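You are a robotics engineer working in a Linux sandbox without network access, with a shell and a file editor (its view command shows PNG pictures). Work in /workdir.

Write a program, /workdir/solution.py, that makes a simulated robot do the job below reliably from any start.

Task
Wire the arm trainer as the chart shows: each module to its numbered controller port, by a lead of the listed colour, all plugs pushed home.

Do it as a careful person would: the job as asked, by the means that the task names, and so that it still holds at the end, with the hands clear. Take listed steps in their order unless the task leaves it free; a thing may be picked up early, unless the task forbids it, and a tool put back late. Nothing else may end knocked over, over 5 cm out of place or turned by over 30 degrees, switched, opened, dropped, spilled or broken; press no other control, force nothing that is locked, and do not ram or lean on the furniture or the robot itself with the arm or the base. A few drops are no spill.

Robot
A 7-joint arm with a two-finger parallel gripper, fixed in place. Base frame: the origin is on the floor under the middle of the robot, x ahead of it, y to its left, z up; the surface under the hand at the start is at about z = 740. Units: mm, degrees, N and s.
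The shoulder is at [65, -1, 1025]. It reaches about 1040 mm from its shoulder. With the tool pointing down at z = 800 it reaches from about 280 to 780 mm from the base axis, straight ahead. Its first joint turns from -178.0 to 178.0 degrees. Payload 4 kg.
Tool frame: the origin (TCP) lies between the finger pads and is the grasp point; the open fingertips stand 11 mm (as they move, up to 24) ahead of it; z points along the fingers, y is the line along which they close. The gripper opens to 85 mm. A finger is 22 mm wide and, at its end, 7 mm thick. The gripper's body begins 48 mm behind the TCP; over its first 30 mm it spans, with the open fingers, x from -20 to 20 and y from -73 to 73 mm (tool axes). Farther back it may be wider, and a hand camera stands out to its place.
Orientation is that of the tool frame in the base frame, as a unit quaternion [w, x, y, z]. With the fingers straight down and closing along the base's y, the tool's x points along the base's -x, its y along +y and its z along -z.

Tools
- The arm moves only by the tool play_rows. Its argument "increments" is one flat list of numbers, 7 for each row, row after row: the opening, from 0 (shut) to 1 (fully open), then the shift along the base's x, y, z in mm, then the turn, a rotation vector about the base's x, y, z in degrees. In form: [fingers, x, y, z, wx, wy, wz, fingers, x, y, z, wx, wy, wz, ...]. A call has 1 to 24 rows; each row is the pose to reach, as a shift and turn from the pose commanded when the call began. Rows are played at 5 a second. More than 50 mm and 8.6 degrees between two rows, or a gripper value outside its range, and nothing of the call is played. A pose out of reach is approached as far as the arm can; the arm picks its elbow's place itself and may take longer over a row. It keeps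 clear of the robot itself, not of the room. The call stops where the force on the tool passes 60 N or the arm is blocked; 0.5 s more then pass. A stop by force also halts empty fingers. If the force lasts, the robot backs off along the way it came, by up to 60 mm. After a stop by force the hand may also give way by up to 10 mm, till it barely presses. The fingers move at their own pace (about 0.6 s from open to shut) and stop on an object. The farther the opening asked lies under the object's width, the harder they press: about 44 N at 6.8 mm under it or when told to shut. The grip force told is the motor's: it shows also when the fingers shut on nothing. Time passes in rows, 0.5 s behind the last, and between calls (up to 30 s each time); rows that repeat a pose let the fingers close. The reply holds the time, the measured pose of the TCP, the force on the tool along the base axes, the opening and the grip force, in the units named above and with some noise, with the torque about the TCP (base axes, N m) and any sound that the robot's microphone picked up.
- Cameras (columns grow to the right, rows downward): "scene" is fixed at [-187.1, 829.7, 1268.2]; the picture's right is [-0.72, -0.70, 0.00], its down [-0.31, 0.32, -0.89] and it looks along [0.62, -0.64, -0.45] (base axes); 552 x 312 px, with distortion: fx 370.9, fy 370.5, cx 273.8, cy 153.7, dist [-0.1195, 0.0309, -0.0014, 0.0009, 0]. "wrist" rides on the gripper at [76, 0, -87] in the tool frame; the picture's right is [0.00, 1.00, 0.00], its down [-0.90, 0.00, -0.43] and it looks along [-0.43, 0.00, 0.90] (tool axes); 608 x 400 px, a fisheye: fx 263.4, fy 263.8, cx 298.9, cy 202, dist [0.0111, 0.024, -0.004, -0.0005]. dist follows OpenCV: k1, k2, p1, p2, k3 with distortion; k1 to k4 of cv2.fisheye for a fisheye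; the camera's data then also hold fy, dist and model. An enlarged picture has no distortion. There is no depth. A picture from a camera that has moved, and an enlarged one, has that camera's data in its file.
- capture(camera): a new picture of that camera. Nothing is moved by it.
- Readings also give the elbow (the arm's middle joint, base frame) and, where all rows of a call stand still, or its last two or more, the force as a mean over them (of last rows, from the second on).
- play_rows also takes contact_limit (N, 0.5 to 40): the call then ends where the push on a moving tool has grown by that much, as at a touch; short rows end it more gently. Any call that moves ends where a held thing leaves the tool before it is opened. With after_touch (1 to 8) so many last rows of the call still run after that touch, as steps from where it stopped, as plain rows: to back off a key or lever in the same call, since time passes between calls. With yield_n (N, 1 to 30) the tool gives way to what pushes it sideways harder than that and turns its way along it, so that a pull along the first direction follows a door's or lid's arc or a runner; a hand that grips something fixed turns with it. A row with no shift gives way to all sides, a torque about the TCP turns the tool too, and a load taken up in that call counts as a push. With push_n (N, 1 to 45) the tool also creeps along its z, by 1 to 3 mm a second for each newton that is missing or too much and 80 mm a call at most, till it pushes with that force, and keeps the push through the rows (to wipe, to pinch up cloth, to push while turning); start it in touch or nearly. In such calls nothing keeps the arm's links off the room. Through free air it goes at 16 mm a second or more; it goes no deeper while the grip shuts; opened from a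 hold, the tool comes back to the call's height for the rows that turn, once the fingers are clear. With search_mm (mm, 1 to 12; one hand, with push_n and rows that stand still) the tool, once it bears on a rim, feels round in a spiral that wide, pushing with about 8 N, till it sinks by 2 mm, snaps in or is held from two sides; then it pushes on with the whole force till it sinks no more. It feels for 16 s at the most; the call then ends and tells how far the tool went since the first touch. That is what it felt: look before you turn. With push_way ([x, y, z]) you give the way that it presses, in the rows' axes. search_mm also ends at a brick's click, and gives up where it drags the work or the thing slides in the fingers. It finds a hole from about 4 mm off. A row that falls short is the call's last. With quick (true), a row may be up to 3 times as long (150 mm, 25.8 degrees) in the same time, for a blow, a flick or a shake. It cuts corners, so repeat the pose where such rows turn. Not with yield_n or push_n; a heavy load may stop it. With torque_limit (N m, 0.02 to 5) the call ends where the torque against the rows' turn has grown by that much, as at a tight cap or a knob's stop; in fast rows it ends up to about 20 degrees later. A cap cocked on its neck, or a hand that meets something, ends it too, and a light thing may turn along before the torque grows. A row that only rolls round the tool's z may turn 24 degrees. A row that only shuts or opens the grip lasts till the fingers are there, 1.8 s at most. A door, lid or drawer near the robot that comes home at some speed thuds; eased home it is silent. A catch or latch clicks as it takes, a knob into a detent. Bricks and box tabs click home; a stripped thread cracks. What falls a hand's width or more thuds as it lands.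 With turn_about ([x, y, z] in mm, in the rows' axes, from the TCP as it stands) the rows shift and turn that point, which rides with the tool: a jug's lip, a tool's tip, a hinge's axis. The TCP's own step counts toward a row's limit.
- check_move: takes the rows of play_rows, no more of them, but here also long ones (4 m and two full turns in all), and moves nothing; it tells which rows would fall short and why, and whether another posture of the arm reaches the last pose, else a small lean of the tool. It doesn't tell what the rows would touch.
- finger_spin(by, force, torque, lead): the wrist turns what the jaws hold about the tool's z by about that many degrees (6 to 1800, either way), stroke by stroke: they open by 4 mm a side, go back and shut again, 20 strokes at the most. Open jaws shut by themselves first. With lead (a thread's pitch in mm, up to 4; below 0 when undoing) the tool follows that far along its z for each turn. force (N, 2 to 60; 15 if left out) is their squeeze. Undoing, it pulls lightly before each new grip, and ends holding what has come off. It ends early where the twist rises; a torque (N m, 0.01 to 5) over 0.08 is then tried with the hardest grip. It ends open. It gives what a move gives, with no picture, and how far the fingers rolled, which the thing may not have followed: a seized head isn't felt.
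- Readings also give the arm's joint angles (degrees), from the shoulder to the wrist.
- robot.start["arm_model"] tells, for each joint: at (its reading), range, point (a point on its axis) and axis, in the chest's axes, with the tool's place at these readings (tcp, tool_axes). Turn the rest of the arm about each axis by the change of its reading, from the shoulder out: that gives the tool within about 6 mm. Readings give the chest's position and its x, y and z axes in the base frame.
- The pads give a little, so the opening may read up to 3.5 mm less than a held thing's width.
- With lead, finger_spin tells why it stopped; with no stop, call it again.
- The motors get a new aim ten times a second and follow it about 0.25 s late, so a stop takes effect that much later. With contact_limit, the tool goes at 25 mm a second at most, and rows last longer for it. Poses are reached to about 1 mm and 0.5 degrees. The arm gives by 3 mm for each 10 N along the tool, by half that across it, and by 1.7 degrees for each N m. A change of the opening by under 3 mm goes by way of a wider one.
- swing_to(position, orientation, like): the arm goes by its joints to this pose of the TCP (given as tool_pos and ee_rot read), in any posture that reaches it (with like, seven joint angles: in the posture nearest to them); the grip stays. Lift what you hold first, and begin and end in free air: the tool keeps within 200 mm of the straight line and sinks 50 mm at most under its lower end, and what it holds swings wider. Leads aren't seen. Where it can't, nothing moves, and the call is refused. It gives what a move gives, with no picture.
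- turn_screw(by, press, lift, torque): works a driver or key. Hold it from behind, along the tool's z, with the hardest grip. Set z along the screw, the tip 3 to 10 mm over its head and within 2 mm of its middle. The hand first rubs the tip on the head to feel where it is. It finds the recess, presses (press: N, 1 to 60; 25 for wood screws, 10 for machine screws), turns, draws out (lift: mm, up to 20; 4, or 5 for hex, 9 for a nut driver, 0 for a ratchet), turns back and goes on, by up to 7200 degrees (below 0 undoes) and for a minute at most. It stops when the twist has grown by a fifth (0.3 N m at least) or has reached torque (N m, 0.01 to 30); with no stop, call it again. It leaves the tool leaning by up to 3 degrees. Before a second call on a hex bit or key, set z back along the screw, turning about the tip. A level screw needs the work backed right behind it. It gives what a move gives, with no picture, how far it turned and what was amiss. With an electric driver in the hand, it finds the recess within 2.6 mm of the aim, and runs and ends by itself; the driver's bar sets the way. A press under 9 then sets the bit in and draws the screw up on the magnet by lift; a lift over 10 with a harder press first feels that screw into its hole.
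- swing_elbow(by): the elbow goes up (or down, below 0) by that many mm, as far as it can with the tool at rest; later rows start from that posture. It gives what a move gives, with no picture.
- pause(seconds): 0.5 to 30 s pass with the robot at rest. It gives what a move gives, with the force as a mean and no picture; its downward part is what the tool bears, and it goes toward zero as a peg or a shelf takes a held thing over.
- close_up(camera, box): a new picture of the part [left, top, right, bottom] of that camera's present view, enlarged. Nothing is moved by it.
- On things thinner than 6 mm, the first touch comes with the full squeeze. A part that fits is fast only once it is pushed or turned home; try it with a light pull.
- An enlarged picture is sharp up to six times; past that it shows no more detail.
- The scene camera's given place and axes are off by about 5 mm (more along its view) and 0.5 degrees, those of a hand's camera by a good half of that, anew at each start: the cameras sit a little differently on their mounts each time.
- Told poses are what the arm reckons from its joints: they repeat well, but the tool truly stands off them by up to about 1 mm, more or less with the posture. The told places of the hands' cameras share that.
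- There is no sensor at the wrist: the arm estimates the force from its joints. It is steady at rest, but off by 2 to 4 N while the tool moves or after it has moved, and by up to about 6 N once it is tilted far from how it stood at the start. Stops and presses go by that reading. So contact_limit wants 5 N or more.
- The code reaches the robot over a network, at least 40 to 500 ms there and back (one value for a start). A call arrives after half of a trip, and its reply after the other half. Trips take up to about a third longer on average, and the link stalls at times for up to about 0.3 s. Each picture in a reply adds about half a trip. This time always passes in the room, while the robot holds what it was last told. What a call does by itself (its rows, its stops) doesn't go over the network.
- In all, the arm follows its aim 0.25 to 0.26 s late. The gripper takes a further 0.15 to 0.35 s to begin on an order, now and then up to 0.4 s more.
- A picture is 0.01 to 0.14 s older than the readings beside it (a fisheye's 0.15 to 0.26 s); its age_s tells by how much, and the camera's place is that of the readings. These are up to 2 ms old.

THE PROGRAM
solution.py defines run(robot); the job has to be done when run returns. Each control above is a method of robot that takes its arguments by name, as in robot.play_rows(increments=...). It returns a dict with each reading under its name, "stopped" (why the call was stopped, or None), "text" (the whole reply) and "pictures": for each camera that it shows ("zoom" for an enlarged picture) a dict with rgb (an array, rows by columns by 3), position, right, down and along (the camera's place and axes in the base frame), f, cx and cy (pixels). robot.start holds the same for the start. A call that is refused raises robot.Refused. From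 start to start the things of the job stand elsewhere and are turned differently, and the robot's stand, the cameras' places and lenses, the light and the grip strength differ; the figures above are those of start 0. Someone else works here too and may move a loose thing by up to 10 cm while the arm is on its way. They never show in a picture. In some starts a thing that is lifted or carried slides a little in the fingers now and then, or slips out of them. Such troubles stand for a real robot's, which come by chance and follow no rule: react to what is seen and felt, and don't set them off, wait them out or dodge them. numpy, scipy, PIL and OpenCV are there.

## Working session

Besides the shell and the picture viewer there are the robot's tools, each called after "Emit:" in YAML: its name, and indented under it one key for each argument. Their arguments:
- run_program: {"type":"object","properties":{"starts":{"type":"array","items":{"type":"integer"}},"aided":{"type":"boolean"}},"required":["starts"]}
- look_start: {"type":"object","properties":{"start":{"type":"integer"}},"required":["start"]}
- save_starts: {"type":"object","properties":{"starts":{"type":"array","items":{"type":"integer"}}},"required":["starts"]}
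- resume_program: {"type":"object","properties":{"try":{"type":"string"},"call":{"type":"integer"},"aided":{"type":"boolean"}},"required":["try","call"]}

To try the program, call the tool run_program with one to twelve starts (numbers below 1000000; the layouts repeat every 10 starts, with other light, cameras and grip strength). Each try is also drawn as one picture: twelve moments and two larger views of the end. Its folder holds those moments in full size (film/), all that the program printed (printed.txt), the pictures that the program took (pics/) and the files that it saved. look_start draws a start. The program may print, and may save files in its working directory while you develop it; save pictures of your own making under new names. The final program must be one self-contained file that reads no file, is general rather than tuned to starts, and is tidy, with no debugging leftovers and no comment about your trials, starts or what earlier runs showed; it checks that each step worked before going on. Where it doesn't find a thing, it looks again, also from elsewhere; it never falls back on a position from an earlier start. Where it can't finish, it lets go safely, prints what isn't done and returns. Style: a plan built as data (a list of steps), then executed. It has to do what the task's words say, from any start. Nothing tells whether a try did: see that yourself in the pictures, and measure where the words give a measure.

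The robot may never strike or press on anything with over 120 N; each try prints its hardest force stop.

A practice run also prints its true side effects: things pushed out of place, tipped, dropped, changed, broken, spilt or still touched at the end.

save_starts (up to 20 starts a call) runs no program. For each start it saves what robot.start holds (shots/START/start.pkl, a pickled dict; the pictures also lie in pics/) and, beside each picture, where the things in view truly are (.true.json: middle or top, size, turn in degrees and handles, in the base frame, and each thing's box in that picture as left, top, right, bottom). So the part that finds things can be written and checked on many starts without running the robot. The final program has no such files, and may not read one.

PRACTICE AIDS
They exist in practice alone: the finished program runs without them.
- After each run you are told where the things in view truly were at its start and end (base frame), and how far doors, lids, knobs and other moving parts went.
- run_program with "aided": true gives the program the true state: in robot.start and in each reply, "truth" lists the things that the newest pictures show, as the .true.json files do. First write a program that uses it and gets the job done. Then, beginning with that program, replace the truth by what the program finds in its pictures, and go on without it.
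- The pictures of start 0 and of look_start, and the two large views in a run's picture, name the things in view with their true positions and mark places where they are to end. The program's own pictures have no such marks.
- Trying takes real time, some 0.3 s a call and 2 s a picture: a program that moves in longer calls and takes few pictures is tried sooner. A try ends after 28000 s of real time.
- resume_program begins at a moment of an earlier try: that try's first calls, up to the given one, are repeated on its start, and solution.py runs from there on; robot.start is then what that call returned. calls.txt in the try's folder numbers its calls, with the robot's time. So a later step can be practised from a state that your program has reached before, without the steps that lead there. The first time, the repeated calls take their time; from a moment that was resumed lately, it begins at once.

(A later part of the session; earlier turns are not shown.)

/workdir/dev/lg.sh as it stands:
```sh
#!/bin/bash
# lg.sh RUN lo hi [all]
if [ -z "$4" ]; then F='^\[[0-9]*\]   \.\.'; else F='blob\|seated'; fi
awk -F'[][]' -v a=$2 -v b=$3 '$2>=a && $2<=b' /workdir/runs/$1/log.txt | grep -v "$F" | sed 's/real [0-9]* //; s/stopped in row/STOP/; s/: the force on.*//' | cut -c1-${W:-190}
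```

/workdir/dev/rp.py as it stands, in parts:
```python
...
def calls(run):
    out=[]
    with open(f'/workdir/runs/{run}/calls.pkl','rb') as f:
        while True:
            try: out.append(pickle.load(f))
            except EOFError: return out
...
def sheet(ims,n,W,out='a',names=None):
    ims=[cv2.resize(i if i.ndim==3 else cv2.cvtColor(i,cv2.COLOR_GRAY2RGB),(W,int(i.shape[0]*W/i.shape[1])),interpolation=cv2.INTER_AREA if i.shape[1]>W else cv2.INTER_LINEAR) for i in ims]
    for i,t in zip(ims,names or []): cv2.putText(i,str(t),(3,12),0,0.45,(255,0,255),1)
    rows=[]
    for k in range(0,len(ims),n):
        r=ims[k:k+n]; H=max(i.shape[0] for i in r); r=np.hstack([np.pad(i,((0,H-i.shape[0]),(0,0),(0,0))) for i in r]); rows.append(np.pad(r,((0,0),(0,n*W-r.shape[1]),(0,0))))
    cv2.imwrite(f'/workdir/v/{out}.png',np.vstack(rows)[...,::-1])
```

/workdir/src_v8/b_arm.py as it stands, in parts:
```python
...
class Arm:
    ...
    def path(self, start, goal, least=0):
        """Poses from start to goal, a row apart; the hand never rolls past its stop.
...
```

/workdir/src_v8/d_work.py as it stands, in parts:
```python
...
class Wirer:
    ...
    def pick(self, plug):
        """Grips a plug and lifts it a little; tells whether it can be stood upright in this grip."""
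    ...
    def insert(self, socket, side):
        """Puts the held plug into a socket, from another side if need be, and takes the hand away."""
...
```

```bash
cd /workdir/dev; cat > blow.py <<'E'
import sys; sys.path.insert(0,'/workdir/dev')
from rp import *
for run,ns in (('025_start73',range(299,303)),('025_start77',range(188,192))):
    c=calls(run)
    for n in ns:
        print('-----',run,n,c[n][0],{k:(np.round(v,2).tolist()) for k,v in c[n][1].items()})
        print(c[n][2]['text'][:900])
E
python blow.py; ls ../runs/025_start77 | head -30; ls ../runs/025_start77/film; sed -n 186,194p ../runs/025_start77/calls.txt | cut -c1-300
```

```text
----- 025_start73 299 play_rows {'increments': [0.39, 0.0, 0.0, 0.0, -0.0, 0.0, -0.0, 0.39, 1.97, 10.53, -2.21, 1.35, 1.71, 5.6, 0.39, 3.93, 21.07, -4.43, 3.19, 3.32, 11.1, 0.39, 5.9, 31.6, -6.64, 5.49, 4.81, 16.46, 0.39, 7.86, 42.13, -8.85, 8.26, 6.18, 21.64, 0.39, 7.86, 42.13, -48.85, 8.26, 6.18, 21.64, 0.39, 7.86, 42.13, -48.85, 8.26, 6.18, 21.64]}
t: 662.9
tool_pos: [317.1, 382.4, 793.5]
ee_rot: [-0.366, 0.525, 0.741, 0.204]
force: [2.4, 1.1, 3.1]
torque: [-0.46, 0.21, 0.61]
opening: 34.0
finger_force: 0.0
joint angles: [-3.2, 60.0, -42.5, 115.3, -41.2, 20.9, 126.5]
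elbow: [420.9, -27.0, 1238.9]
joints allow a turn about the tool's z of: [330.0, -150.0]
chest position: [-0.0, -0.1, 1024.7]
chest axes: [[1.0, 0.0, 0.0], [0.0, 1.0, 0.0], [0.0, 0.0, 1.0]]
----- 025_start73 300 play_rows {'increments': [0.39, 0.07, 0.16, -3.81, 0.0, 0.0, 0.0, 0.39, 0.13, 0.32, -7.63, 0.0, 0.0, 0.0, 0.39, 0.2, 0.48, -11.44, 0.0, 0.0, 0.0, 0.39, 0.26, 0.63, -15.25, 0.0, 0.0, 0.0], 'contact_limit': 6.0}
t: 664.3
tool_pos: [317.6, 383.1, 778.5]
ee_rot: [-0.366, 0.525, 0.741, 0.204]
force: [2.4, 1.1, 3.1]
torque: [-0.24, 0.05, 0.56]
opening: 34.0
finger_force: 0.1
joint angles: [-3.2, 62.5, -42.6, 114.9, -40.7, 19.3, 127.6]
elbow: [430.1, -28.1, 1223.1]
joints allow a turn about the tool's z of: [330.0, -150.0]
chest position: [-0.0, -0.1, 1024.7]
chest axes: [[1.0, 0.0, 0.0], [0.0, 1.0, 0.0], [0.0, 0.0, 1.0]]
----- 025_start73 301 play_rows {'increments': [0.0, 0.0, 0.0, 0.0, 0.0, 0.0, 0.0, 0.0, 0.0, 0.0, 0.0, 0.0, 0.0, 0.0]}
t: 665.7
tool_pos: [474.1, 364.3, 804.2]
ee_rot: [-0.205, 0.593, 0.709, 0.322]
force: [3.5, -1.8, 0.8]
mean force: [2.35, -11.89, 15.89]
torque: [0.25, 0.51, 0.51]
opening: 0.0
finger_force: 0.1
joint angles: [-10.7, 59.3, -49.1, 112.3, -44.5, 1.3, 131.6]
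elbow: [411.9, -73.9, 1244.1]
joints allow a turn about the tool's z of: [340.0, -160.0]
chest position: [0.2, -0.5, 1024.7]
chest axes: [[1.0, 0.0001, -0.0002], [-0.0001, 1.0, 0.0005], [0.0002, -0.0005, 1.0]]
stops so far: 1, the hardest at 205 N
stopped in row 1: the force on the tool passed its limit at 205 N (the readings are from after the stop); the commanded pose is now the measured one
----- 025_start73 302 play_rows {'increments': [0.39, 0.0, 0.0, 0.0, 0.0, 0.0, 0.0, 0.39, 0.0, 0.0, 0.0, 0.0, 0.0, 0.0]}
t: 671.5
tool_pos: [472.6, 367.5, 821.4]
ee_rot: [-0.232, 0.578, 0.709, 0.331]
force: [0.7, 2.5, 0.3]
mean force: [0.86, 2.37, 0.35]
torque: [-0.4, 0.16, 0.31]
opening: 0.0
finger_force: 0.1
joint angles: [-12.1, 58.7, -49.3, 111.1, -43.5, 6.7, 131.5]
elbow: [407.1, -82.0, 1247.0]
joints allow a turn about the tool's z of: [340.0, -160.0]
chest position: [-0.0, -0.1, 1024.7]
chest axes: [[1.0, 0.0, 0.0], [0.0, 1.0, 0.0], [0.0, 0.0, 1.0]]
stops so far: 1, the hardest at 205 N
----- 025_start77 188 play_rows {'increments': [0.34, 17.78, -11.11, -16.37, -3.94, -6.26, -0.06, 0.34, 35.57, -22.23, -32.74, -7.87, -12.53, -0.11, 0.34, 35.57, -22.23, -51.74, -7.87, -12.53, -0.11, 0.34, 35.57, -22.23, -51.74, -7.87, -12.53, -0.11]}
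t: 395.3
tool_pos: [491.4, 482.2, 789.7]
ee_rot: [0.13, 0.853, -0.248, 0.442]
force: [2.1, -2.0, 2.5]
torque: [0.55, 0.37, -0.1]
opening: 29.5
finger_force: 0.0
joint angles: [91.8, 83.5, 63.9, 55.1, -10.8, 67.4, -95.3]
elbow: [56.1, 419.1, 1066.0]
joints allow a turn about the tool's z of: [90.0, -300.0]
chest position: [-0.0, -0.0, 1024.9]
chest axes: [[1.0, 0.0, 0.0], [0.0, 1.0, 0.0], [0.0, 0.0, 1.0]]
----- 025_start77 189 play_rows {'increments': [0.34, -0.07, 0.05, -3.21, 0.0, 0.0, 0.0, 0.34, -0.13, 0.11, -6.42, 0.0, 0.0, 0.0, 0.34, -0.2, 0.16, -9.62, 0.0, 0.0, 0.0, 0.34, -0.26, 0.22, -12.83, 0.0, 0.0, 0.0, 0.34, -0.33, 0.27, -16.04, 0.0, 0.0, 0.0], 'contact_limit': 6.0}
t: 396.9
tool_pos: [491.5, 482.7, 774.3]
ee_rot: [0.129, 0.853, -0.248, 0.441]
force: [2.3, -2.6, 2.7]
torque: [0.64, 0.37, 0.06]
opening: 29.5
finger_force: 0.1
joint angles: [91.5, 84.9, 63.5, 54.5, -11.1, 66.9, -96.3]
elbow: [58.0, 419.8, 1057.0]
joints allow a turn about the tool's z of: [90.0, -300.0]
chest position: [-0.0, -0.0, 1024.9]
chest axes: [[1.0, 0.0, 0.0], [0.0, 1.0, 0.0], [0.0, 0.0, 1.0]]
----- 025_start77 190 play_rows {'increments': [0.0, 0.0, 0.0, 0.0, 0.0, 0.0, 0.0, 0.0, 0.0, 0.0, 0.0, 0.0, 0.0, 0.0]}
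t: 398.2
tool_pos: [373.5, 384.9, 915.5]
ee_rot: [0.388, 0.71, -0.324, 0.49]
force: [20.5, -14.6, -18.4]
mean force: [-16.38, 7.92, 21.31]
torque: [-0.86, -0.45, -1.63]
opening: 0.0
finger_force: 0.0
joint angles: [93.9, 84.1, 65.7, 47.4, 2.8, 108.8, -95.4]
elbow: [41.0, 418.9, 1062.1]
joints allow a turn about the tool's z of: [100.0, -290.0]
chest position: [2.2, -0.5, 1025.0]
chest axes: [[1.0, -0.0009, -0.0021], [0.0009, 1.0, 0.0002], [0.0021, -0.0002, 1.0]]
stops so far: 1, the hardest at 326 N
stopped in row 1: the force on the tool passed its limit at 326 N (the readings are from after the stop); the commanded pose is now the measured one
----- 025_start77 191 play_rows {'increments': [0.34, 0.0, 0.0, 0.0, 0.0, 0.0, 0.0, 0.34, 0.0, 0.0, 0.0, 0.0, 0.0, 0.0]}
t: 404.0
tool_pos: [342.3, 418.5, 943.7]
ee_rot: [0.333, 0.739, -0.312, 0.495]
force: [3.7, -2.6, 1.6]
mean force: [3.09, -2.64, 1.83]
torque: [0.62, 0.18, -0.35]
opening: 0.0
finger_force: 0.0
joint angles: [98.6, 79.5, 65.6, 47.8, 3.0, 107.6, -95.9]
elbow: [7.1, 411.0, 1096.0]
joints allow a turn about the tool's z of: [100.0, -290.0]
chest position: [-0.1, -0.1, 1024.7]
chest axes: [[1.0, 0.0, 0.0], [0.0, 1.0, 0.0], [0.0, 0.0, 1.0]]
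stops so far: 1, the hardest at 326 N
calls.pkl
calls.txt
film
film.png
log.txt
pics
printed.txt
solution.py
state0016.pkl
state0023.pkl
state0057.pkl
state0081.pkl
state0108.pkl
state0132.pkl
state0160.pkl
state0185.pkl
state0199.pkl
state0213.pkl
state0229.pkl
state0243.pkl
state0257.pkl
state0271.pkl
state0285.pkl
state0299.pkl
state0314.pkl
state0328.pkl
state0343.pkl
state0358.pkl
top0016.jpg
top0023.jpg
00_0s.png
01_48s.png
02_72s.png
03_110s.png
04_158s.png
05_222s.png
06_286s.png
07_404s.png
08_578s.png
09_770s.png
10_861s.png
11_991s.png
186 393.3 s play_rows
187 393.4 s close_up
188 395.3 s play_rows
189 396.9 s play_rows
190 398.2 s play_rows
191 404.0 s play_rows
192 405.0 s play_rows
193 410.8 s play_rows
194 416.7 s play_rows
```

```bash
cd /workdir; grep -l "passed its limit" runs/*/log.txt; grep -h "passed its limit" runs/*/log.txt | cut -c1-260 | head -20; cat dev/ph.py
```

```text
runs/010_start10/log.txt
runs/012_start22/log.txt
runs/020_start52/log.txt
runs/025_start73/log.txt
runs/025_start77/log.txt
[195]   .. play_rows 24 t 361.80 real 642 p [542.4, 277.4, 829.1] F [0.9, -0.2, -3.1] o 12.20 q [105, 108, 81, 94, -14, 39, -99] stopped in row 24: the force on the tool passed its limit at 98 N (the readings are from a
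<run_path>.Trouble: a move was stopped: stopped in row 24: the force on the tool passed its limit at 98 N (the readings are from after the stop); the commanded pose is now the measured one
[439]   .. play_rows 6 t 797.90 real 1744 p [-289.0, -529.9, 322.9] F [-46.9, 3.8, -11.7] o 0.00 q [-90, 119, 43, 52, -101, -2, -71] stopped in row 2: the force on the tool passed its limit at 569 N (the readings are from a
[439] TROUBLE a move was stopped: stopped in row 2: the force on the tool passed its limit at 569 N (the readings are from after the stop); the commanded pose is now the measured one
[440]   .. play_rows 2 t 799.70 real 1749 p [343.1, -733.9, 982.7] F [7.0, -0.6, 16.1] o 0.00 q [-34, 74, 90, 91, -134, 68, -60] stopped in row 1: the force on the tool passed its limit at 68 N (the readings are from af
[559]   .. play_rows 24 t 1291.40 real 3041 p [615.7, 232.5, 885.8] F [-0.6, 0.9, -0.8] o 0.00 q [45, 44, 10, 83, 36, 52, 80] heard: pop, thud stopped in row 24: the force on the tool passed its limit at 60 N (the readings are from a
[559] TROUBLE a move was stopped: stopped in row 24: the force on the tool passed its limit at 60 N (the readings are from after the stop); the commanded pose is now the measured one
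[619]   .. play_rows 8 t 1426.80 real 3352 p [859.6, 216.8, 1080.3] F [-0.6, -0.2, -0.5] o 0.00 q [31, 42, 28, 66, -33, 22, 17] heard: thud stopped in row 8: the force on the tool passed its limit at 60 N (the readings are from af
[619] TROUBLE a move was stopped: stopped in row 8: the force on the tool passed its limit at 60 N (the readings are from after the stop); the commanded pose is now the measured one
[301]   .. play_rows 2 t 665.70 real 1718 p [474.1, 364.3, 804.2] F [3.5, -1.8, 0.8] o 0.00 q [-11, 59, -49, 112, -44, 1, 132] stopped in row 1: the force on the tool passed its limit at 205 N (the readings are from a
[190]   .. play_rows 2 t 398.20 real 1012 p [373.5, 384.9, 915.5] F [20.5, -14.6, -18.4] o 0.00 q [94, 84, 66, 47, 3, 109, -95] stopped in row 1: the force on the tool passed its limit at 326 N (the readings are from a
"""ph.py RUN cols size n1 n2 ...: the photos of these calls -> v/a.png"""
import sys; from rp import *
c=calls(sys.argv[1]); cols=int(sys.argv[2]); w=int(sys.argv[3]); ims=[]
for n in map(int,sys.argv[4:]):
    im=list(c[n][2]['pictures'].values())[0]['rgb']; h=int(w*0.75); s=min(w/im.shape[1],h/im.shape[0])
    im=cv2.resize(im,None,fx=s,fy=s,interpolation=cv2.INTER_AREA); t=np.zeros((h,w,3),np.uint8); t[:im.shape[0],:im.shape[1]]=im[:h,:w]
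    cv2.putText(t,str(n),(4,18),0,0.6,(255,0,255),2); ims.append(t)
while len(ims)%cols: ims.append(0*ims[0])
cv2.imwrite('/workdir/v/a.png',np.vstack([np.hstack(ims[i:i+cols]) for i in range(0,len(ims),cols)])[...,::-1])
```

```bash
cd /workdir; sh dev/lg.sh 012_start22 428 443 all | cut -c1-220; cd dev; cat > blow2.py <<'E'
import sys; sys.path.insert(0,'/workdir/dev')
from rp import *
ims=[];names=[]
for run,ns in (('025_start73',(298,325)),('025_start77',(187,201))):
    c=calls(run)
    for n in ns: ims.append(list(c[n][2]['pictures'].values())[0]['rgb']); names.append(f'{run[-2:]} {n}')
sheet(ims,2,600,names=names)
E
python blow2.py
```

```text
[428] deck [1.14, 1.67, 0.0] 0.05 marks 447
[429]   .. play_rows 13 t 779.80 p [566.7, 189.7, 870.2] F [-0.4, -0.2, 1.9] o 28.70 q [10, 55, 19, 67, -47, 89, 139]
[430] fit near [2.88, 3.0, 0.0] [0.0, 0.0, -2.33] 0.64 far [0.26, 2.0, 6.19] [-12.91, 10.72, -1.4] 1.14
[430] pick yellow [-48.13, -24.03, 12.19] head 149.07 grasp 5 0.05 0.00 8.07 24.13 pitch 10.46
[431]   .. play_rows 5 t 782.60 p [539.9, 226.3, 827.3] F [-1.8, -0.7, 1.1] o 24.80 q [12, 53, 18, 86, -59, 74, 142]
[432]   .. play_rows 4 t 784.20 p [539.9, 226.7, 811.5] F [-1.2, -1.0, 1.1] o 24.80 q [12, 54, 17, 87, -60, 73, 143]
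[433]   .. play_rows 2 t 786.00 p [539.7, 226.8, 811.3] F [-1.2, -0.2, 1.2] o 11.90 q [12, 54, 17, 87, -60, 73, 143]
[434] fit near [4.11, 2.72, -0.15] [-0.32, -1.57, -0.26] 0.95 far [4.69, 2.59, -1.29] [0.06, -4.88, -0.17] 1.06
[434] held tip [14.45, -2.51, 49.53] angle 39.99 1.06
[435]    TRUE [-1.5, -4.57, -1.53] tilt 85 est 84.41 force 34.80
[436]   .. play_rows 3 t 788.70 p [539.8, 226.7, 872.0] F [-2.5, 0.2, 0.6] o 11.90 q [12, 49, 18, 86, -57, 78, 138]
[436] side 250 want 166.24 13.20
[436] loop [147.08, 157.35, -0.0] 0.68 0.68
[437]   .. play_rows 24 t 794.40 p [794.6, 238.8, 878.2] F [-6.9, -0.4, -1.5] o 12.20 q [14, 68, 38, 39, -76, 79, -61]
[438]   .. play_rows 6 t 796.40 p [838.8, 241.2, 880.1] F [-8.3, -1.2, -1.4] o 12.90 q [12, 74, 41, 25, -78, 78, -100]
[439]   .. play_rows 6 t 797.90 p [-289.0, -529.9, 322.9] F [-46.9, 3.8, -11.7] o 0.00 q [-90, 119, 43, 52, -101, -2, -71] STOP 2
[439] TROUBLE a move was stopped: STOP 2
[440]   .. play_rows 2 t 799.70 p [343.1, -733.9, 982.7] F [7.0, -0.6, 16.1] o 0.00 q [-34, 74, 90, 91, -134, 68, -60] STOP 1
[441]   .. play_rows 2 t 805.70 p [339.4, -731.0, 970.0] F [1.1, 0.4, -0.8] o 0.00 q [-34, 74, 90, 91, -133, 68, -60]
[441] SWING [343.1, -733.9, 982.7] from [339.4, -731.0, 970.0] [-34.4, 74.5, 89.8, 91.4, -132.8, 68.0, -60.3]
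[442]   .. swing_to 0 t 810.50 p [343.6, -733.0, 983.1] F [1.9, -1.0, -1.7] o 0.00 q [-72, 42, 2, 90, -138, 19, 6]
[443]   .. play_rows 24 t 816.90 p [534.8, -148.6, 1043.7] F [-2.1, -0.3, 0.8] o 0.00 q [-65, 38, -84, 90, -132, -73, 144]
```

View /workdir/v/a.png

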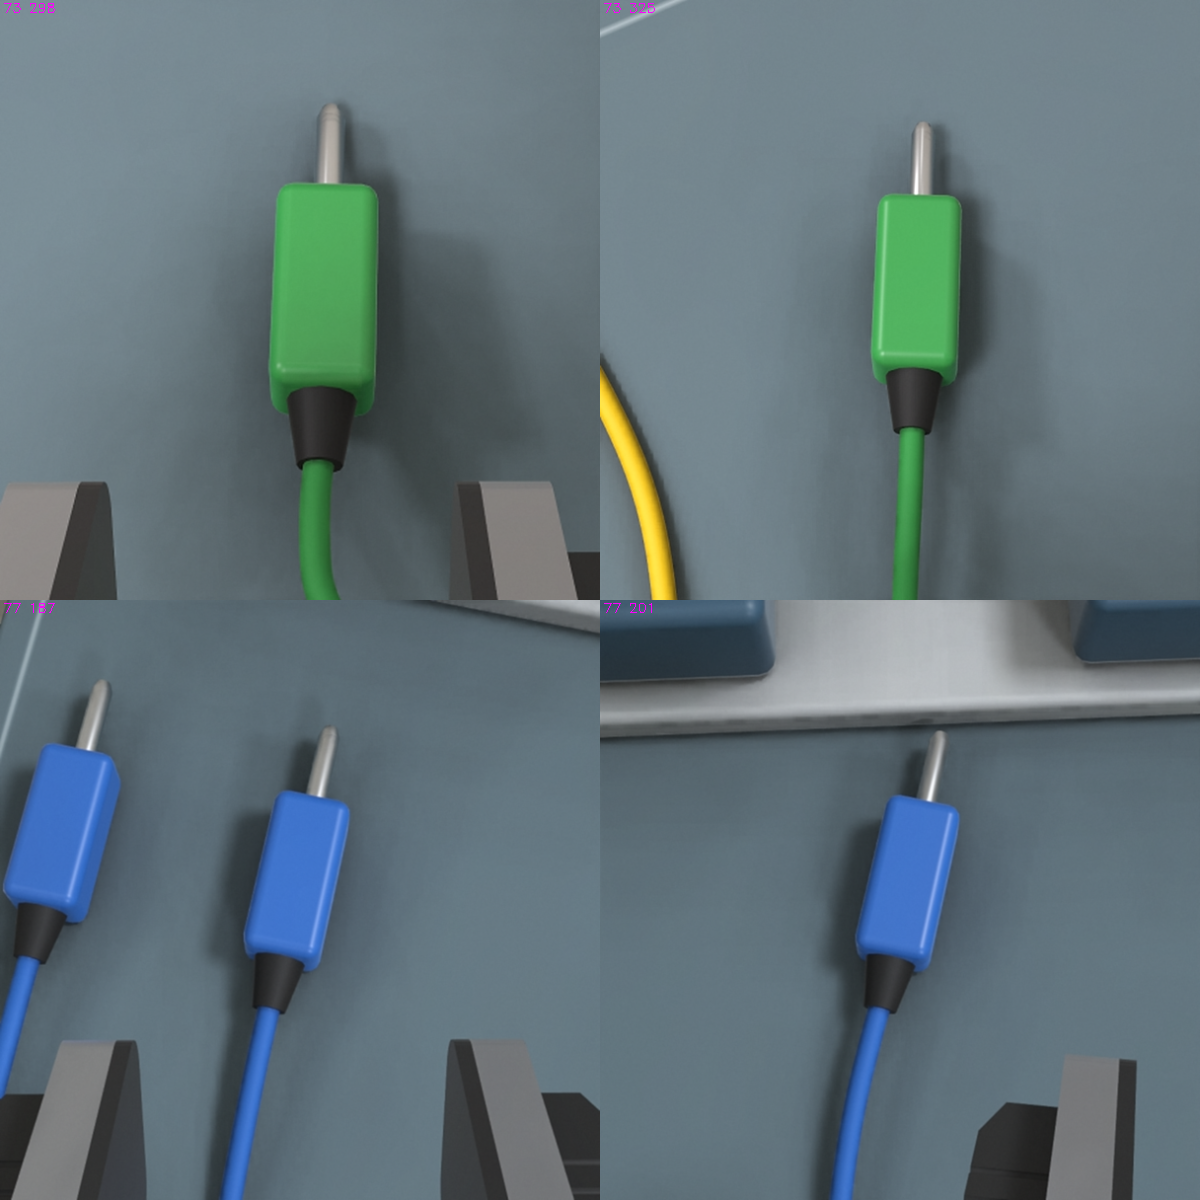

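View /workdir/runs/025_start77/film/07_404s.png

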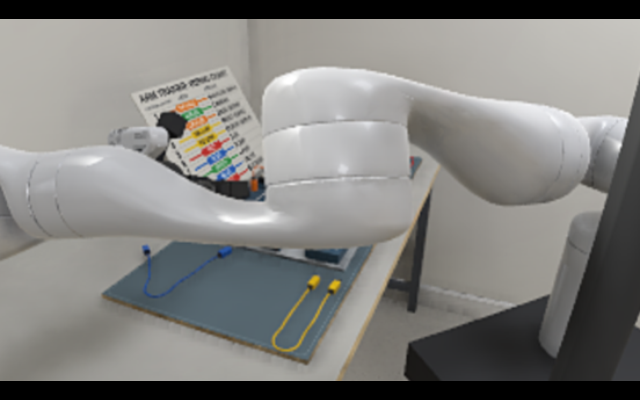

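```bash
cd /workdir/dev; cat > shuts.py <<'E'
import re,glob,numpy as np,collections
rows=[]
for f in sorted(glob.glob('/workdir/runs/0[12]*/log.txt')):
    last=None; pick=None; dead=False
    for l in open(f):
        m=re.match(r'\[(\d+)\] pick (\w+) \[(.*?)\] head (\S+) grasp (\d+) .*pitch (\S+)',l)
        if m: pick=(int(m[1]),int(m[5]),float(m[6]))
        m=re.match(r'\[(\d+)\]   \.\. (\w+) (\d+) t (\S+) real \d+ p \[(.*?)\] F \[(.*?)\] o (\S+)',l)
        if m:
            cur=(int(m[1]),float(m[4]),np.array(eval(m[5])),np.array(eval(m[6])),float(m[7]))
            if last and m[3]=='2' and last[4]>20 and cur[4]<19 and not dead:
                rows.append((f[14:-8],cur[0],pick if pick and cur[0]-pick[0]<6 else None,np.linalg.norm(cur[2]-last[2]),np.linalg.norm(cur[3]-last[3]),last[4],cur[4],cur[1]-last[1],last[2][2]))
                dead=rows[-1][3]>30
            last=cur
print(len(rows),collections.Counter(r[0][:3] for r in rows))
for r in sorted(rows,key=lambda r:-r[3])[:14]: print(r)
print('odd'); 
for r in rows:
    if abs(r[6]-12)>1.5: print(r[0],r[1],r[2],r[5],r[6])
print(collections.Counter(r[2][1]%5 if r[2] and r[2][1]<20 else 'o' for r in rows))
E
python shuts.py | cut -c1-200; sh lg.sh 025_start76 664 757 | cut -c1-170 | grep -v "fit near" | tail -60
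```

```text
1605 Counter({'024': 291, '018': 279, '020': 270, '013': 266, '025': 238, '012': 163, '022': 24, '010': 22, '021': 15, '014': 14, '023': 12, '011': 7, '016': 2, '019': 2})
('025_start77', 190, (187, 7, 0.0), np.float64(208.38973103298542), np.float64(30.33891889965758), 29.5, 0.0, 1.3000000000000114, np.float64(774.3))
('025_start73', 301, (298, 4, 11.67), np.float64(159.70654338504733), np.float64(3.861346915261565), 34.0, 0.0, 1.400000000000091, np.float64(778.5))
('012_start27', 1694, (1691, 5, 0.01), np.float64(8.528188553262675), np.float64(7.217340230306452), 24.8, 0.0, 1.599999999999909, np.float64(780.6))
('012_start21', 502, (499, 15, 0.56), np.float64(8.306021911842082), np.float64(13.11716432770437), 24.7, 0.0, 1.6000000000000227, np.float64(812.3))
('012_start27', 1464, (1461, 5, 1.13), np.float64(8.000624975587824), np.float64(0.7), 24.8, 0.0, 1.5, np.float64(782.0))
('012_start24', 359, None, np.float64(7.993747556684552), np.float64(7.930321557162737), 29.7, 0.0, 1.7000000000000455, np.float64(784.0))
('012_start21', 486, (483, 15, 0.77), np.float64(7.828793010419947), np.float64(12.737739202856996), 24.7, 0.0, 1.5, np.float64(813.0))
('012_start21', 469, (466, 15, 0.46), np.float64(7.654410493303779), np.float64(13.930541985149034), 24.7, 0.0, 1.5, np.float64(812.6))
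('012_start21', 453, (450, 15, 0.57), np.float64(7.486654793697957), np.float64(12.185647295076286), 24.7, 0.0, 1.5, np.float64(812.5))
('012_start27', 1697, None, np.float64(4.739198244429142), np.float64(4.244997055358224), 24.8, 0.0, 1.5, np.float64(784.5))
('012_start27', 1482, (1478, 7, 0.78), np.float64(4.684015371452145), np.float64(5.0099900199501395), 28.9, 0.0, 1.400000000000091, np.float64(784.8))
('012_start21', 489, None, np.float64(4.662617290749973), np.float64(5.631163290120435), 24.7, 0.0, 1.3999999999999773, np.float64(816.3))
('012_start21', 472, None, np.float64(4.162931659299684), np.float64(7.733692520394122), 24.7, 0.0, 1.6000000000000227, np.float64(816.2))
('018_start41', 613, (610, 0, -0.0), np.float64(4.109744517606871), np.float64(3.8065732621348567), 25.3, 2.9, 2.0, np.float64(776.1))
odd
010_start17 576 None 24.8 16.8
011_start23 137 (134, 10, -4.5) 25.0 16.4
012_start21 453 (450, 15, 0.57) 24.7 0.0
012_start21 456 None 24.7 0.0
012_start21 469 (466, 15, 0.46) 24.7 0.0
012_start21 472 None 24.7 0.0
012_start21 486 (483, 15, 0.77) 24.7 0.0
012_start21 489 None 24.7 0.0
012_start21 502 (499, 15, 0.56) 24.7 0.0
012_start21 505 None 24.7 0.0
012_start21 1140 (1137, 5, 12.06) 24.7 0.0
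012_start21 1143 None 24.7 0.0
012_start22 136 (133, 9, 0.45) 33.9 17.1
012_start22 139 None 33.6 5.9
012_start24 356 (353, 91, 0.33) 28.7 17.1
012_start24 359 None 29.7 0.0
012_start24 373 (370, 14, 0.74) 33.9 17.1
012_start24 376 None 33.6 0.0
012_start24 425 (422, 12, 0.48) 28.7 16.8
012_start25 641 (638, 10, -14.95) 24.8 15.6
012_start25 768 (765, 12, 3.56) 28.8 16.8
012_start27 1464 (1461, 5, 1.13) 24.8 0.0
012_start27 1467 None 24.8 0.0
012_start27 1482 (1478, 7, 0.78) 28.9 0.0
012_start27 1485 None 28.9 0.0
012_start27 1517 (1513, 5, 0.39) 25.2 0.0
012_start27 1520 None 24.8 0.0
012_start27 1558 (1554, 5, -0.09) 24.8 0.0
012_start27 1561 None 24.8 0.0
012_start27 1694 (1691, 5, 0.01) 24.8 0.0
012_start27 1697 None 24.8 0.0
013_start30 134 (131, 5, 0.18) 24.8 16.8
013_start30 137 None 24.8 13.9
013_start30 245 (242, 15, 0.58) 24.8 13.9
013_start30 313 (309, 5, 0.0) 24.8 13.9
013_start30 464 (460, 11, -0.0) 29.7 13.9
013_start31 28 (25, 5, 0.0) 24.8 13.6
013_start31 121 (118, 10, -4.31) 25.1 14.3
013_start31 148 (145, 9, 17.77) 33.2 13.6
013_start31 176 (173, 12, 24.71) 29.1 13.6
013_start31 241 (238, 18, 0.31) 33.2 13.6
013_start31 389 (386, 7, 0.25) 28.8 13.9
013_start31 466 (463, 34, -2.16) 24.8 14.9
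013_start31 469 None 25.7 13.9
013_start31 521 (518, 5, 0.0) 24.8 13.9
013_start31 585 (582, 27, -0.0) 24.8 13.9
013_start31 634 (631, 7, -0.0) 28.8 13.9
013_start31 677 (674, 5, 10.93) 24.8 13.9
013_start31 705 (702, 7, 0.3) 28.8 15.2
013_start31 708 None 28.8 13.9
013_start31 732 (729, 41, -0.0) 24.8 13.6
013_start32 30 (26, 7, 0.0) 29.6 13.6
013_start32 97 (94, 7, 0.26) 29.6 17.2
013_start32 100 None 29.2 16.8
013_start32 111 (108, 5, 0.43) 25.2 16.8
013_start32 114 None 24.8 17.2
013_start32 125 (122, 5, 0.17) 25.2 16.8
013_start32 128 None 24.8 16.8
013_start32 140 (136, 34, 1.41) 24.8 16.8
013_start32 143 None 24.8 16.8
013_start32 154 (151, 7, 0.13) 28.8 17.2
013_start32 157 None 28.8 17.2
013_start32 168 (165, 4, 1.43) 33.2 17.2
013_start33 57 (54, 5, 1.04) 24.9 13.9
013_start33 90 (87, 15, 0.0) 24.9 13.9
013_start33 113 (110, 5, 0.0) 24.9 13.9
013_start33 140 (137, 16, -0.0) 28.7 13.9
013_start33 163 (160, 5, 0.0) 24.9 13.9
013_start33 190 (187, 19, -0.0) 33.9 13.9
013_start33 206 (203, 5, 8.65) 24.9 13.9
013_start33 234 (231, 7, 0.0) 28.7 13.9
013_start33 274 (271, 10, -0.0) 24.9 13.9
013_start33 327 (324, 15, 0.15) 24.9 16.8
013_start33 330 None 25.2 16.8
013_start33 341 (338, 15, 0.76) 25.2 16.8
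013_start33 344 None 25.2 16.8
013_start33 354 None 24.9 13.9
013_start33 404 (401, 20, -0.0) 24.9 13.9
013_start33 425 (422, 13, -0.0) 33.9 13.9
013_start33 453 (450, 5, 19.86) 24.9 13.9
013_start33 476 (473, 106, -0.0) 28.7 13.9
013_start33 498 (495, 5, 13.5) 24.9 13.9
013_start33 531 (528, 34, 0.0) 24.9 13.9
013_start33 546 (543, 6, -0.0) 28.7 13.9
013_start33 569 (566, 5, -3.22) 24.9 13.9
013_start33 637 (634, 5, 26.66) 24.9 16.5
013_start33 640 None 24.9 13.9
013_start33 667 (664, 28, -0.0) 28.7 13.9
013_start33 689 (686, 7, -0.0) 28.7 13.9
013_start33 717 (714, 15, -0.0) 24.9 13.9
013_start33 754 (751, 35, -0.0) 28.7 13.9
013_start33 775 (772, 5, 14.25) 24.9 13.9
013_start33 807 (804, 55, 0.0) 24.9 13.9
013_start33 822 (819, 5, -0.02) 24.9 16.8
013_start33 825 None 25.2 16.8
013_start33 852 (849, 5, 0.0) 24.9 13.9
013_start33 868 (865, 5, 2.97) 24.9 13.9
013_start33 884 (881, 5, 2.55) 24.9 13.9
013_start33 900 (897, 5, 0.0) 24.9 13.9
013_start33 932 (929, 5, 0.0) 24.9 13.9
013_start33 948 (945, 5, 3.14) 24.9 13.9
013_start33 964 (961, 20, -0.0) 24.9 13.9
013_start33 986 (983, 5, 8.65) 24.9 13.9
013_start33 1019 None 24.9 13.9
013_start33 1047 (1044, 18, 27.6) 33.9 17.7
013_start33 1050 None 33.6 13.6
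013_start33 1062 (1059, 41, 12.58) 24.9 13.9
013_start33 1077 (1074, 11, 13.79) 28.7 13.9
013_start33 1099 None 24.9 14.5
013_start34 55 (52, 5, 0.65) 24.9 14.1
013_start34 67 (64, 5, -3.42) 24.9 14.4
013_start34 138 None 24.9 14.1
013_start34 165 None 24.9 14.1
013_start34 192 None 24.9 14.1
013_start34 203 None 24.9 14.1
013_start34 214 None 24.9 14.1
013_start34 225 None 24.9 14.1
013_start34 236 None 24.9 14.1
013_start35 28 (25, 7, 0.0) 29.6 13.6
013_start35 56 (53, 34, -0.0) 24.8 13.9
013_start35 70 None 24.8 13.9
013_start35 97 (94, 34, 3.92) 24.8 13.9
013_start35 112 (109, 5, 12.4) 24.8 13.9
013_start35 134 (131, 10, 0.0) 24.8 13.9
013_start35 160 (157, 16, -0.0) 28.9 13.9
013_start35 183 (180, 7, 0.0) 28.9 13.9
013_start35 210 (207, 19, -0.0) 34.0 13.9
013_start35 226 (223, 17, -0.0) 28.9 13.9
013_start35 242 (239, 17, -0.0) 28.9 13.9
013_start35 265 (262, 5, 0.0) 24.8 13.9
013_start35 293 (290, 5, 0.05) 24.8 16.7
013_start35 296 None 24.8 13.6
013_start35 324 (321, 5, 0.38) 24.8 16.3
013_start35 327 None 24.8 13.6
013_start35 355 (352, 5, 0.14) 24.8 16.7
013_start35 358 None 24.8 16.7
013_start35 369 (366, 7, -0.0) 29.6 13.9
013_start35 402 (399, 19, -0.0) 34.0 13.9
013_start35 425 (422, 27, -0.0) 24.8 13.9
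013_start35 445 (442, 5, 15.64) 24.8 13.9
013_start35 473 (470, 17, -0.0) 28.9 13.9
013_start35 496 (493, 20, -0.0) 24.8 13.9
013_start35 516 (513, 5, 10.55) 24.8 13.9
013_start35 563 (560, 7, -0.0) 28.9 13.9
013_start35 660 (657, 15, -0.0) 24.8 13.9
013_start35 682 (679, 5, 0.0) 24.8 13.9
013_start35 710 (707, 10, 1.36) 24.8 16.7
013_start35 713 None 24.8 13.6
013_start35 736 (733, 28, -0.0) 28.9 13.9
013_start35 758 (755, 5, -0.0) 24.8 13.9
013_start35 790 None 24.8 13.9
013_start35 817 None 24.8 13.9
013_start35 850 None 24.8 13.9
013_start35 878 None 24.8 13.9
013_start35 905 (902, 52, 22.59) 34.0 13.9
013_start35 920 (917, 11, 8.0) 28.9 13.9
013_start35 943 (940, 35, -0.0) 28.9 13.9
013_start35 966 (963, 6, -0.0) 28.9 13.9
013_start35 993 (990, 43, -12.74) 29.6 13.6
013_start35 1008 (1005, 17, -5.79) 28.9 13.9
013_start35 1024 (1021, 10, -10.47) 24.8 13.9
013_start35 1040 (1037, 10, -9.75) 24.8 13.9
013_start35 1056 (1053, 10, -8.95) 24.8 13.9
013_start35 1072 (1069, 5, -9.35) 24.8 13.9
013_start35 1088 (1085, 10, -7.43) 24.8 13.9
013_start35 1104 (1101, 10, -7.81) 24.8 13.9
013_start35 1120 (1117, 5, -8.03) 24.8 13.9
013_start35 1136 (1133, 5, -7.15) 24.8 13.9
013_start35 1152 (1149, 27, -0.0) 24.8 13.9
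013_start35 1175 (1172, 5, 14.03) 24.8 13.9
013_start36 56 (53, 10, -0.0) 25.0 14.1
013_start36 79 (76, 5, 0.0) 25.0 14.1
013_start36 105 (102, 16, -0.0) 28.8 14.1
013_start36 133 (130, 7, 0.0) 28.8 14.1
013_start36 160 (157, 17, 0.56) 28.8 14.1
013_start36 176 (173, 5, 8.27) 25.0 14.1
013_start36 199 (196, 14, 2.51) 33.9 14.4
013_start36 221 (218, 10, 0.0) 25.0 14.1
013_start36 249 (246, 5, -0.0) 25.0 14.1
013_start36 297 (294, 17, -0.0) 28.8 14.1
013_start36 320 (317, 20, -0.0) 25.0 14.1
013_start36 341 (338, 5, 7.69) 25.0 14.1
013_start36 368 (365, 7, -0.0) 28.8 14.1
013_start36 384 (381, 5, -0.0) 25.0 14.1
013_start36 400 (397, 5, -0.0) 25.0 14.1
013_start36 416 (413, 5, -0.0) 25.0 14.1
013_start36 432 (429, 5, -0.0) 25.0 14.1
013_start36 448 (445, 5, -0.0) 25.0 14.1
013_start36 464 (461, 5, -0.0) 25.0 14.1
013_start36 480 (477, 5, -0.0) 25.0 14.1
013_start36 496 (493, 5, -0.0) 25.0 14.1
013_start36 512 (509, 5, -0.0) 25.0 14.1
013_start36 529 (526, 101, -0.0) 33.9 14.1
013_start36 550 (547, 5, 9.37) 25.0 14.1
013_start36 583 (580, 10, -0.0) 25.0 14.1
013_start36 606 (603, 5, 0.0) 25.0 14.1
013_start36 638 (635, 48, 2.39) 25.0 14.1
013_start36 653 (650, 11, 4.12) 28.8 14.1
013_start36 675 (672, 28, -0.0) 28.8 14.1
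013_start36 696 (693, 5, 9.99) 25.0 14.1
013_start36 729 (726, 48, 1.96) 25.0 14.1
013_start36 744 (741, 16, 0.0) 28.8 14.1
013_start36 772 (769, 28, -0.0) 28.8 14.1
013_start36 794 (791, 5, 13.3) 25.0 14.1
013_start36 823 (820, 10, 6.41) 25.0 14.1
013_start36 839 (836, 5, 0.26) 25.0 14.1
013_start36 855 (852, 5, 0.0) 25.0 14.1
013_start36 871 (868, 5, 0.0) 25.0 14.1
013_start36 887 (884, 5, 0.0) 25.0 14.1
013_start36 903 (900, 5, 0.0) 25.0 14.1
013_start36 919 (916, 5, 0.0) 25.0 14.1
013_start36 935 (932, 5, 0.0) 25.0 14.1
013_start36 951 (948, 5, 0.0) 25.0 14.1
013_start36 967 (964, 5, 0.0) 25.0 14.1
013_start36 983 (980, 27, 3.5) 25.0 14.1
013_start36 1007 (1004, 5, 0.0) 25.0 14.1
013_start36 1034 (1031, 10, 0.0) 25.0 14.1
013_start36 1061 (1058, 5, -0.0) 25.0 14.1
013_start36 1077 (1074, 5, -0.0) 25.0 14.1
013_start36 1093 (1090, 5, -0.0) 25.0 14.1
013_start36 1109 (1106, 5, -0.0) 25.0 14.1
013_start36 1125 (1122, 5, -0.0) 25.0 14.1
013_start36 1141 (1138, 5, -0.0) 25.0 14.1
013_start36 1157 (1154, 5, -0.0) 25.0 14.1
013_start36 1173 (1170, 5, -0.0) 25.0 14.1
013_start36 1189 (1186, 5, -0.0) 25.0 14.1
013_start36 1205 (1202, 5, -0.0) 25.0 14.1
013_start36 1221 (1218, 5, -0.0) 25.0 14.1
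013_start36 1237 (1234, 5, -0.0) 25.0 14.1
013_start36 1253 (1250, 7, 0.45) 28.8 16.6
013_start36 1272 (1269, 5, 0.0) 25.0 14.1
013_start36 1288 (1285, 5, 0.2) 25.0 14.1
013_start36 1304 (1301, 5, 0.2) 25.0 14.1
013_start36 1336 (1333, 7, 0.36) 28.8 14.1
013_start36 1352 (1349, 7, 0.48) 28.8 14.1
013_start36 1368 (1365, 5, 0.31) 25.0 14.1
013_start36 1384 (1381, 5, 0.0) 25.0 14.1
013_start36 1400 (1397, 7, 0.22) 28.8 14.1
013_start36 1416 (1413, 7, 0.37) 28.8 14.1
013_start36 1432 (1429, 7, 0.0) 28.8 14.1
013_start36 1448 (1445, 5, -0.0) 25.0 14.1
013_start36 1464 (1461, 5, -0.0) 25.0 14.1
013_start36 1480 (1477, 5, -0.0) 25.0 14.1
013_start36 1512 (1509, 5, -0.0) 25.0 14.1
013_start36 1528 (1525, 5, -0.0) 25.0 14.1
013_start36 1544 (1541, 5, -0.0) 25.0 14.1
013_start36 1560 (1557, 5, -0.0) 25.0 14.1
013_start36 1576 (1573, 5, -0.0) 25.0 14.1
013_start36 1592 (1589, 5, -0.0) 25.0 14.1
013_start36 1608 (1605, 5, -0.0) 25.0 14.1
013_start36 1624 (1621, 5, -0.0) 25.0 14.1
013_start36 1640 (1637, 7, 0.0) 28.8 14.1
013_start36 1656 (1653, 7, 0.0) 28.8 14.1
013_start36 1672 (1669, 7, 0.0) 28.8 14.1
013_start36 1688 (1685, 7, 0.18) 28.8 14.1
013_start36 1704 (1701, 5, 0.0) 25.0 14.1
013_start36 1720 (1717, 5, 0.28) 25.0 14.1
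013_start36 1736 (1733, 7, 0.0) 28.8 14.1
013_start36 1752 (1749, 5, 0.15) 25.0 14.1
013_start36 1784 (1781, 5, 0.0) 25.0 14.1
013_start36 1800 (1797, 5, 0.0) 25.0 14.1
013_start36 1816 (1813, 7, 0.0) 28.8 14.1
018_start41 71 (68, 5, 0.21) 25.3 16.5
018_start41 613 (610, 0, -0.0) 25.3 2.9
018_start41 616 None 24.9 2.4
018_start44 100 (97, 10, -0.17) 25.2 16.4
018_start44 609 (606, 55, -7.81) 24.8 0.0
018_start44 612 None 24.8 0.0
018_start44 623 (620, 0, -0.0) 24.8 16.4
018_start47 657 (654, 21, -0.49) 29.3 0.0
018_start47 660 None 29.3 0.0
018_start48 469 (466, 10, 2.11) 24.8 16.0
018_start49 529 (526, 9, 0.0) 34.1 0.0
018_start49 532 None 34.1 0.0
020_start50 514 (511, 15, 1.99) 25.2 16.8
020_start53 70 (67, 10, 0.1) 25.3 16.3
020_start54 607 (604, 55, -8.67) 24.8 0.8
020_start54 610 None 24.8 0.0
020_start54 621 (618, 0, 0.72) 24.8 16.8
020_start56 70 (67, 10, 0.73) 24.8 16.1
022_start58 93 (90, 10, 20.56) 25.0 16.8
022_start59 93 (90, 10, 19.87) 24.8 16.8
024_start61 728 (725, 11, 0.46) 28.8 17.3
024_start65 559 (556, 14, 5.73) 33.9 0.0
024_start65 562 None 33.9 0.0
024_start66 157 (154, 5, 27.7) 24.8 16.5
024_start66 230 (227, 5, 39.8) 24.8 16.8
024_start66 250 None 24.8 17.2
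024_start67 627 (624, 16, 0.62) 29.6 16.8
025_start70 682 (679, 19, 0.08) 34.0 17.2
025_start73 301 (298, 4, 11.67) 34.0 0.0
025_start74 373 (370, 15, 0.34) 25.3 16.8
025_start74 532 (528, 46, 3.76) 36.8 0.0
025_start74 535 None 36.8 0.0
025_start77 190 (187, 7, 0.0) 29.5 0.0
025_start78 375 (372, 12, 0.94) 29.1 17.7
025_start78 680 (677, 10, 0.0) 25.2 1.6
025_start78 683 None 24.7 2.1
025_start79 330 (327, 10, 6.9) 24.8 16.8
Counter({0: 665, 'o': 450, 2: 219, 1: 139, 4: 87, 3: 45})
[666] deck [0.02, 1.05, 0.0] -0.03 marks 431
[668] pick yellow [272.38, -91.27, -23.73] head -72.25 grasp 14 35.72 8.50 10.97 pitch 3.07
[672] held tip [14.5, 0.36, 46.76] angle 39.65 1.06
[675] insert 7 [38.0, 21.0, 0.0] side -15.54 cost 14.90 snag [0.0]
[675] way in [-12.0, -20.78, 0.0] gap 0.00 11.34 burden 8.70 0.00
[677] held tip [15.25, 0.82, 47.81] angle 39.77 0.67
[677] NO RING
[679] depth 0.60 offset (0.5, 0.0) off [0.22, 0.95, -0.6]
[682] held tip [15.27, 0.86, 47.73] angle 39.96 0.69
[682] NO RING
[684] depth 0.61 offset (-1.6, 0.0) off [0.33, 0.52, -0.61]
[687] held tip [14.82, 0.99, 47.94] angle 39.73 0.71
[687] NO RING
[689] depth 5.61 offset (-0.5, -1.8) off [0.26, -0.08, -5.61]
[690] push False 11.53 [-3.2, -2.7, 16.3]
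[691] push False 12.80 [-3.4, -3.8, 22.4]
[692] relaxed 12.17
[693] way in [10.39, -6.0, 0.0] gap 0.00 4.39 burden 7.28 7.86
[695] SWEEP 606 [0.73, 0.76, 2.0] [1.0, 0.02, -0.0]
[701] held tip [14.78, 0.69, 47.77] angle 40.04 0.99
[701] NO RING
[703] depth 7.04 offset (-0.5, -1.8) off [0.23, 0.46, -7.04]
[704] push False 11.10 [-0.9, -3.3, 12.6]
[705] push False 12.12 [-2.7, -3.7, 18.8]
[706] relaxed 11.46
[707] way in [-10.39, 6.0, 0.0] gap 0.00 2.26 burden 9.90 9.44
[709] SWEEP 396 [4.16, 1.54, 2.0] [1.0, -0.03, 0.0]
[715] held tip [15.21, 0.04, 48.07] angle 40.39 0.97
[715] NO RING
[717] depth 7.13 offset (-0.5, -1.8) off [0.45, 0.78, -7.13]
[718] push False 10.74 [-0.1, -2.3, 13.5]
[719] push False 12.97 [-2.5, -2.9, 19.9]
[720] relaxed 12.55
[724] insert 7 [38.0, 21.0, 0.0] side 174.46 cost 49.40 snag [45.0]
[724] way in [11.28, 4.1, 0.0] gap 0.00 5.94 burden 0.00 0.00
[726] held tip [15.33, 1.0, 47.59] angle 40.63 0.65
[726] NO RING
[728] depth 0.46 offset (0.5, 0.0) off [2.99, 1.22, -0.46]
[731] held tip [15.33, 1.45, 47.49] angle 40.86 0.64
[731] NO RING
[733] rim 2.29
[734] depth 8.12 offset (-1.6, 0.0) off [1.36, -0.13, -8.12]
[735] push False 12.75 [-6.0, -5.1, 18.1]
[736] push True 17.46 [-7.6, -1.6, 20.8]
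[737] relaxed 17.26
[740] height 7 3.03 0.06 felt -3.26
[743] HOOKED [636.8, 190.1, 838.8] [1.6, -1.4, -1.4] [1.5, -0.6, -1.2]
[748] HOOKED [637.9, 178.3, 832.3] [1.9, 0.9, -3.4] [-0.7, 0.1, 1.5]
[757] deck [0.02, 0.57, 0.0] 0.00 marks 374
[757] STEP row 9 of the chart (blue lead) [[38.0, -21.0, 0.0], [195.0, 8.0, 0.0]] [[275.0, 18.0, -24.0], [275.0, -20.0, -24.0]]
```

```bash
cd /workdir/dev; cat > hi3.py <<'E'
import sys; sys.path.insert(0,'/workdir/dev')
from rp import *
import re
ims=[];names=[]
for s in range(70,80):
    run=f'025_start{s}'; c=None
    for l in open(f'/workdir/runs/{run}/log.txt'):
        m=re.match(r'\[(\d+)\] height (\d+) (\S+) (\S+) felt (\S+)',l)
        if m and float(m[4])<0.76:
            c=c or calls(run); n=int(m[1])
            im=list(c[n][2]['pictures'].values())[0]['rgb']; im=cv2.resize(im,(300,300),interpolation=cv2.INTER_AREA)
            ims.append(im); names.append(f'{s} {n} s{m[2]} h{m[3]} a{m[4]} f{m[5]}')
print(len(ims)); sheet(ims,5,300,names=names)
E
python hi3.py; sed -n '/^class Clues/,$p' ../src/a_base.py
```

```text
20
class Clues:
    """The edges and colours of a picture, to which plugs are fitted."""

    def __init__(self, view, gains, point, roll=0.0):
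        scale = float(view.scale(point))
        self.rolled = frame(euler("X", roll))       # the plugs are known to be turned so about their pins
        self.view, self.tints = view, tints(view.rgb, gains, slack=8)
        self.shade = np.log(cv2.GaussianBlur(view.rgb.max(2).astype(np.float32), (0, 0), 0.4 * scale) + 10)
        blurs = sorted({max(blur, 0.7 / scale) for blur in (0.7, 0.35, 0.17)}, reverse=True)
        self.levels = [(blur, edge_map(view.rgb, blur * scale)) for blur in blurs]

    def agreement(self, poses, colour, level=-1):
        """How well plugs at these poses agree with the picture; about 1 for a clear one."""
        (blur, edges), tint = self.levels[level], self.tints[colour]
        local = inv(self.view.pose) @ poses @ self.rolled

        def pixels(points):
            return self.view.pixels(apply(local, points))

        points, runs, inward, weights = contour(place(inv(local)))
        at = pixels(points)
        runs, reach = pixels(points + runs) - at, (pixels(points + inward) - at) * (0.35 + 1.5 * blur)
        weights = weights * norm(runs, axis=-1)
        cos, sin = np.moveaxis(unit(runs), -1, 0)
        match = (pick_out(edges, at) * np.dstack([cos * cos - sin * sin, 2 * cos * sin])).sum(-1)
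        step = pick_out(tint, at + reach) - pick_out(tint, at - reach)
        match *= np.where(inward.any(-1), np.clip(0.15 + 2.5 * step, 0, 1), 1)
        filled = np.clip(2 * pick_out(tint, pixels(PATCHES[None, :, :3])) - 0.6, 0, 1) @ PATCHES[:, 3]
        gleam = np.tanh(2 * pick_out(self.shade, pixels(PIN_AND_BOOT[None])) @ np.sign(PIN_AND_BOOT[:, 0]) / 3)
        return (match * weights).sum(1) / weights.sum(1) + 0.3 * filled + 0.1 * gleam

    def fit(self, pose, colour, shifts, turns, effort=80):
        """The best pose for a plug near the given one, and its agreement.

        shifts are three vectors, and turns three angles about the plug's axes, by which it may well be off.
        """
        chance = np.random.default_rng(0)

        def posed(x):
            return shifted(pose @ frame(turn(x[..., 3:] * turns)), x[..., :3] @ shifts)

        trials = chance.normal(size=(40 * effort, 6))
        for level, (blur, _) in enumerate(self.levels):
            for _ in range(5):
                merit = self.agreement(posed(trials), colour, level) - 0.006 * (trials ** 2).sum(1)
                best = trials[np.argsort(-merit)[:effort]]
                a, b, c = best[chance.integers(effort, size=(3, 8 * effort))]
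                trials = np.vstack([best, a + 0.6 * (b - c) + chance.normal(0, 0.02 * blur, a.shape)])
        found = posed(best[:1])
        return found[0], self.agreement(found, colour)[0]

    def confirm(self, pose, colour, narrow, wide):
        """Fits a plug within narrow bounds, unless the picture clearly asks for the wide ones."""
        (near, fair), (far, better) = self.fit(pose, colour, *narrow, effort=30), self.fit(pose, colour, *wide)
        dbg("fit near", apply(inv(pose), place(near)), turn_between(frame(), inv(pose) @ near), fair, "far", apply(inv(pose), place(far)), turn_between(frame(), inv(pose) @ far), better)  #D
        return (far, better) if better > fair + 0.08 + max(0.93 - better, 0) else (near, fair)
```

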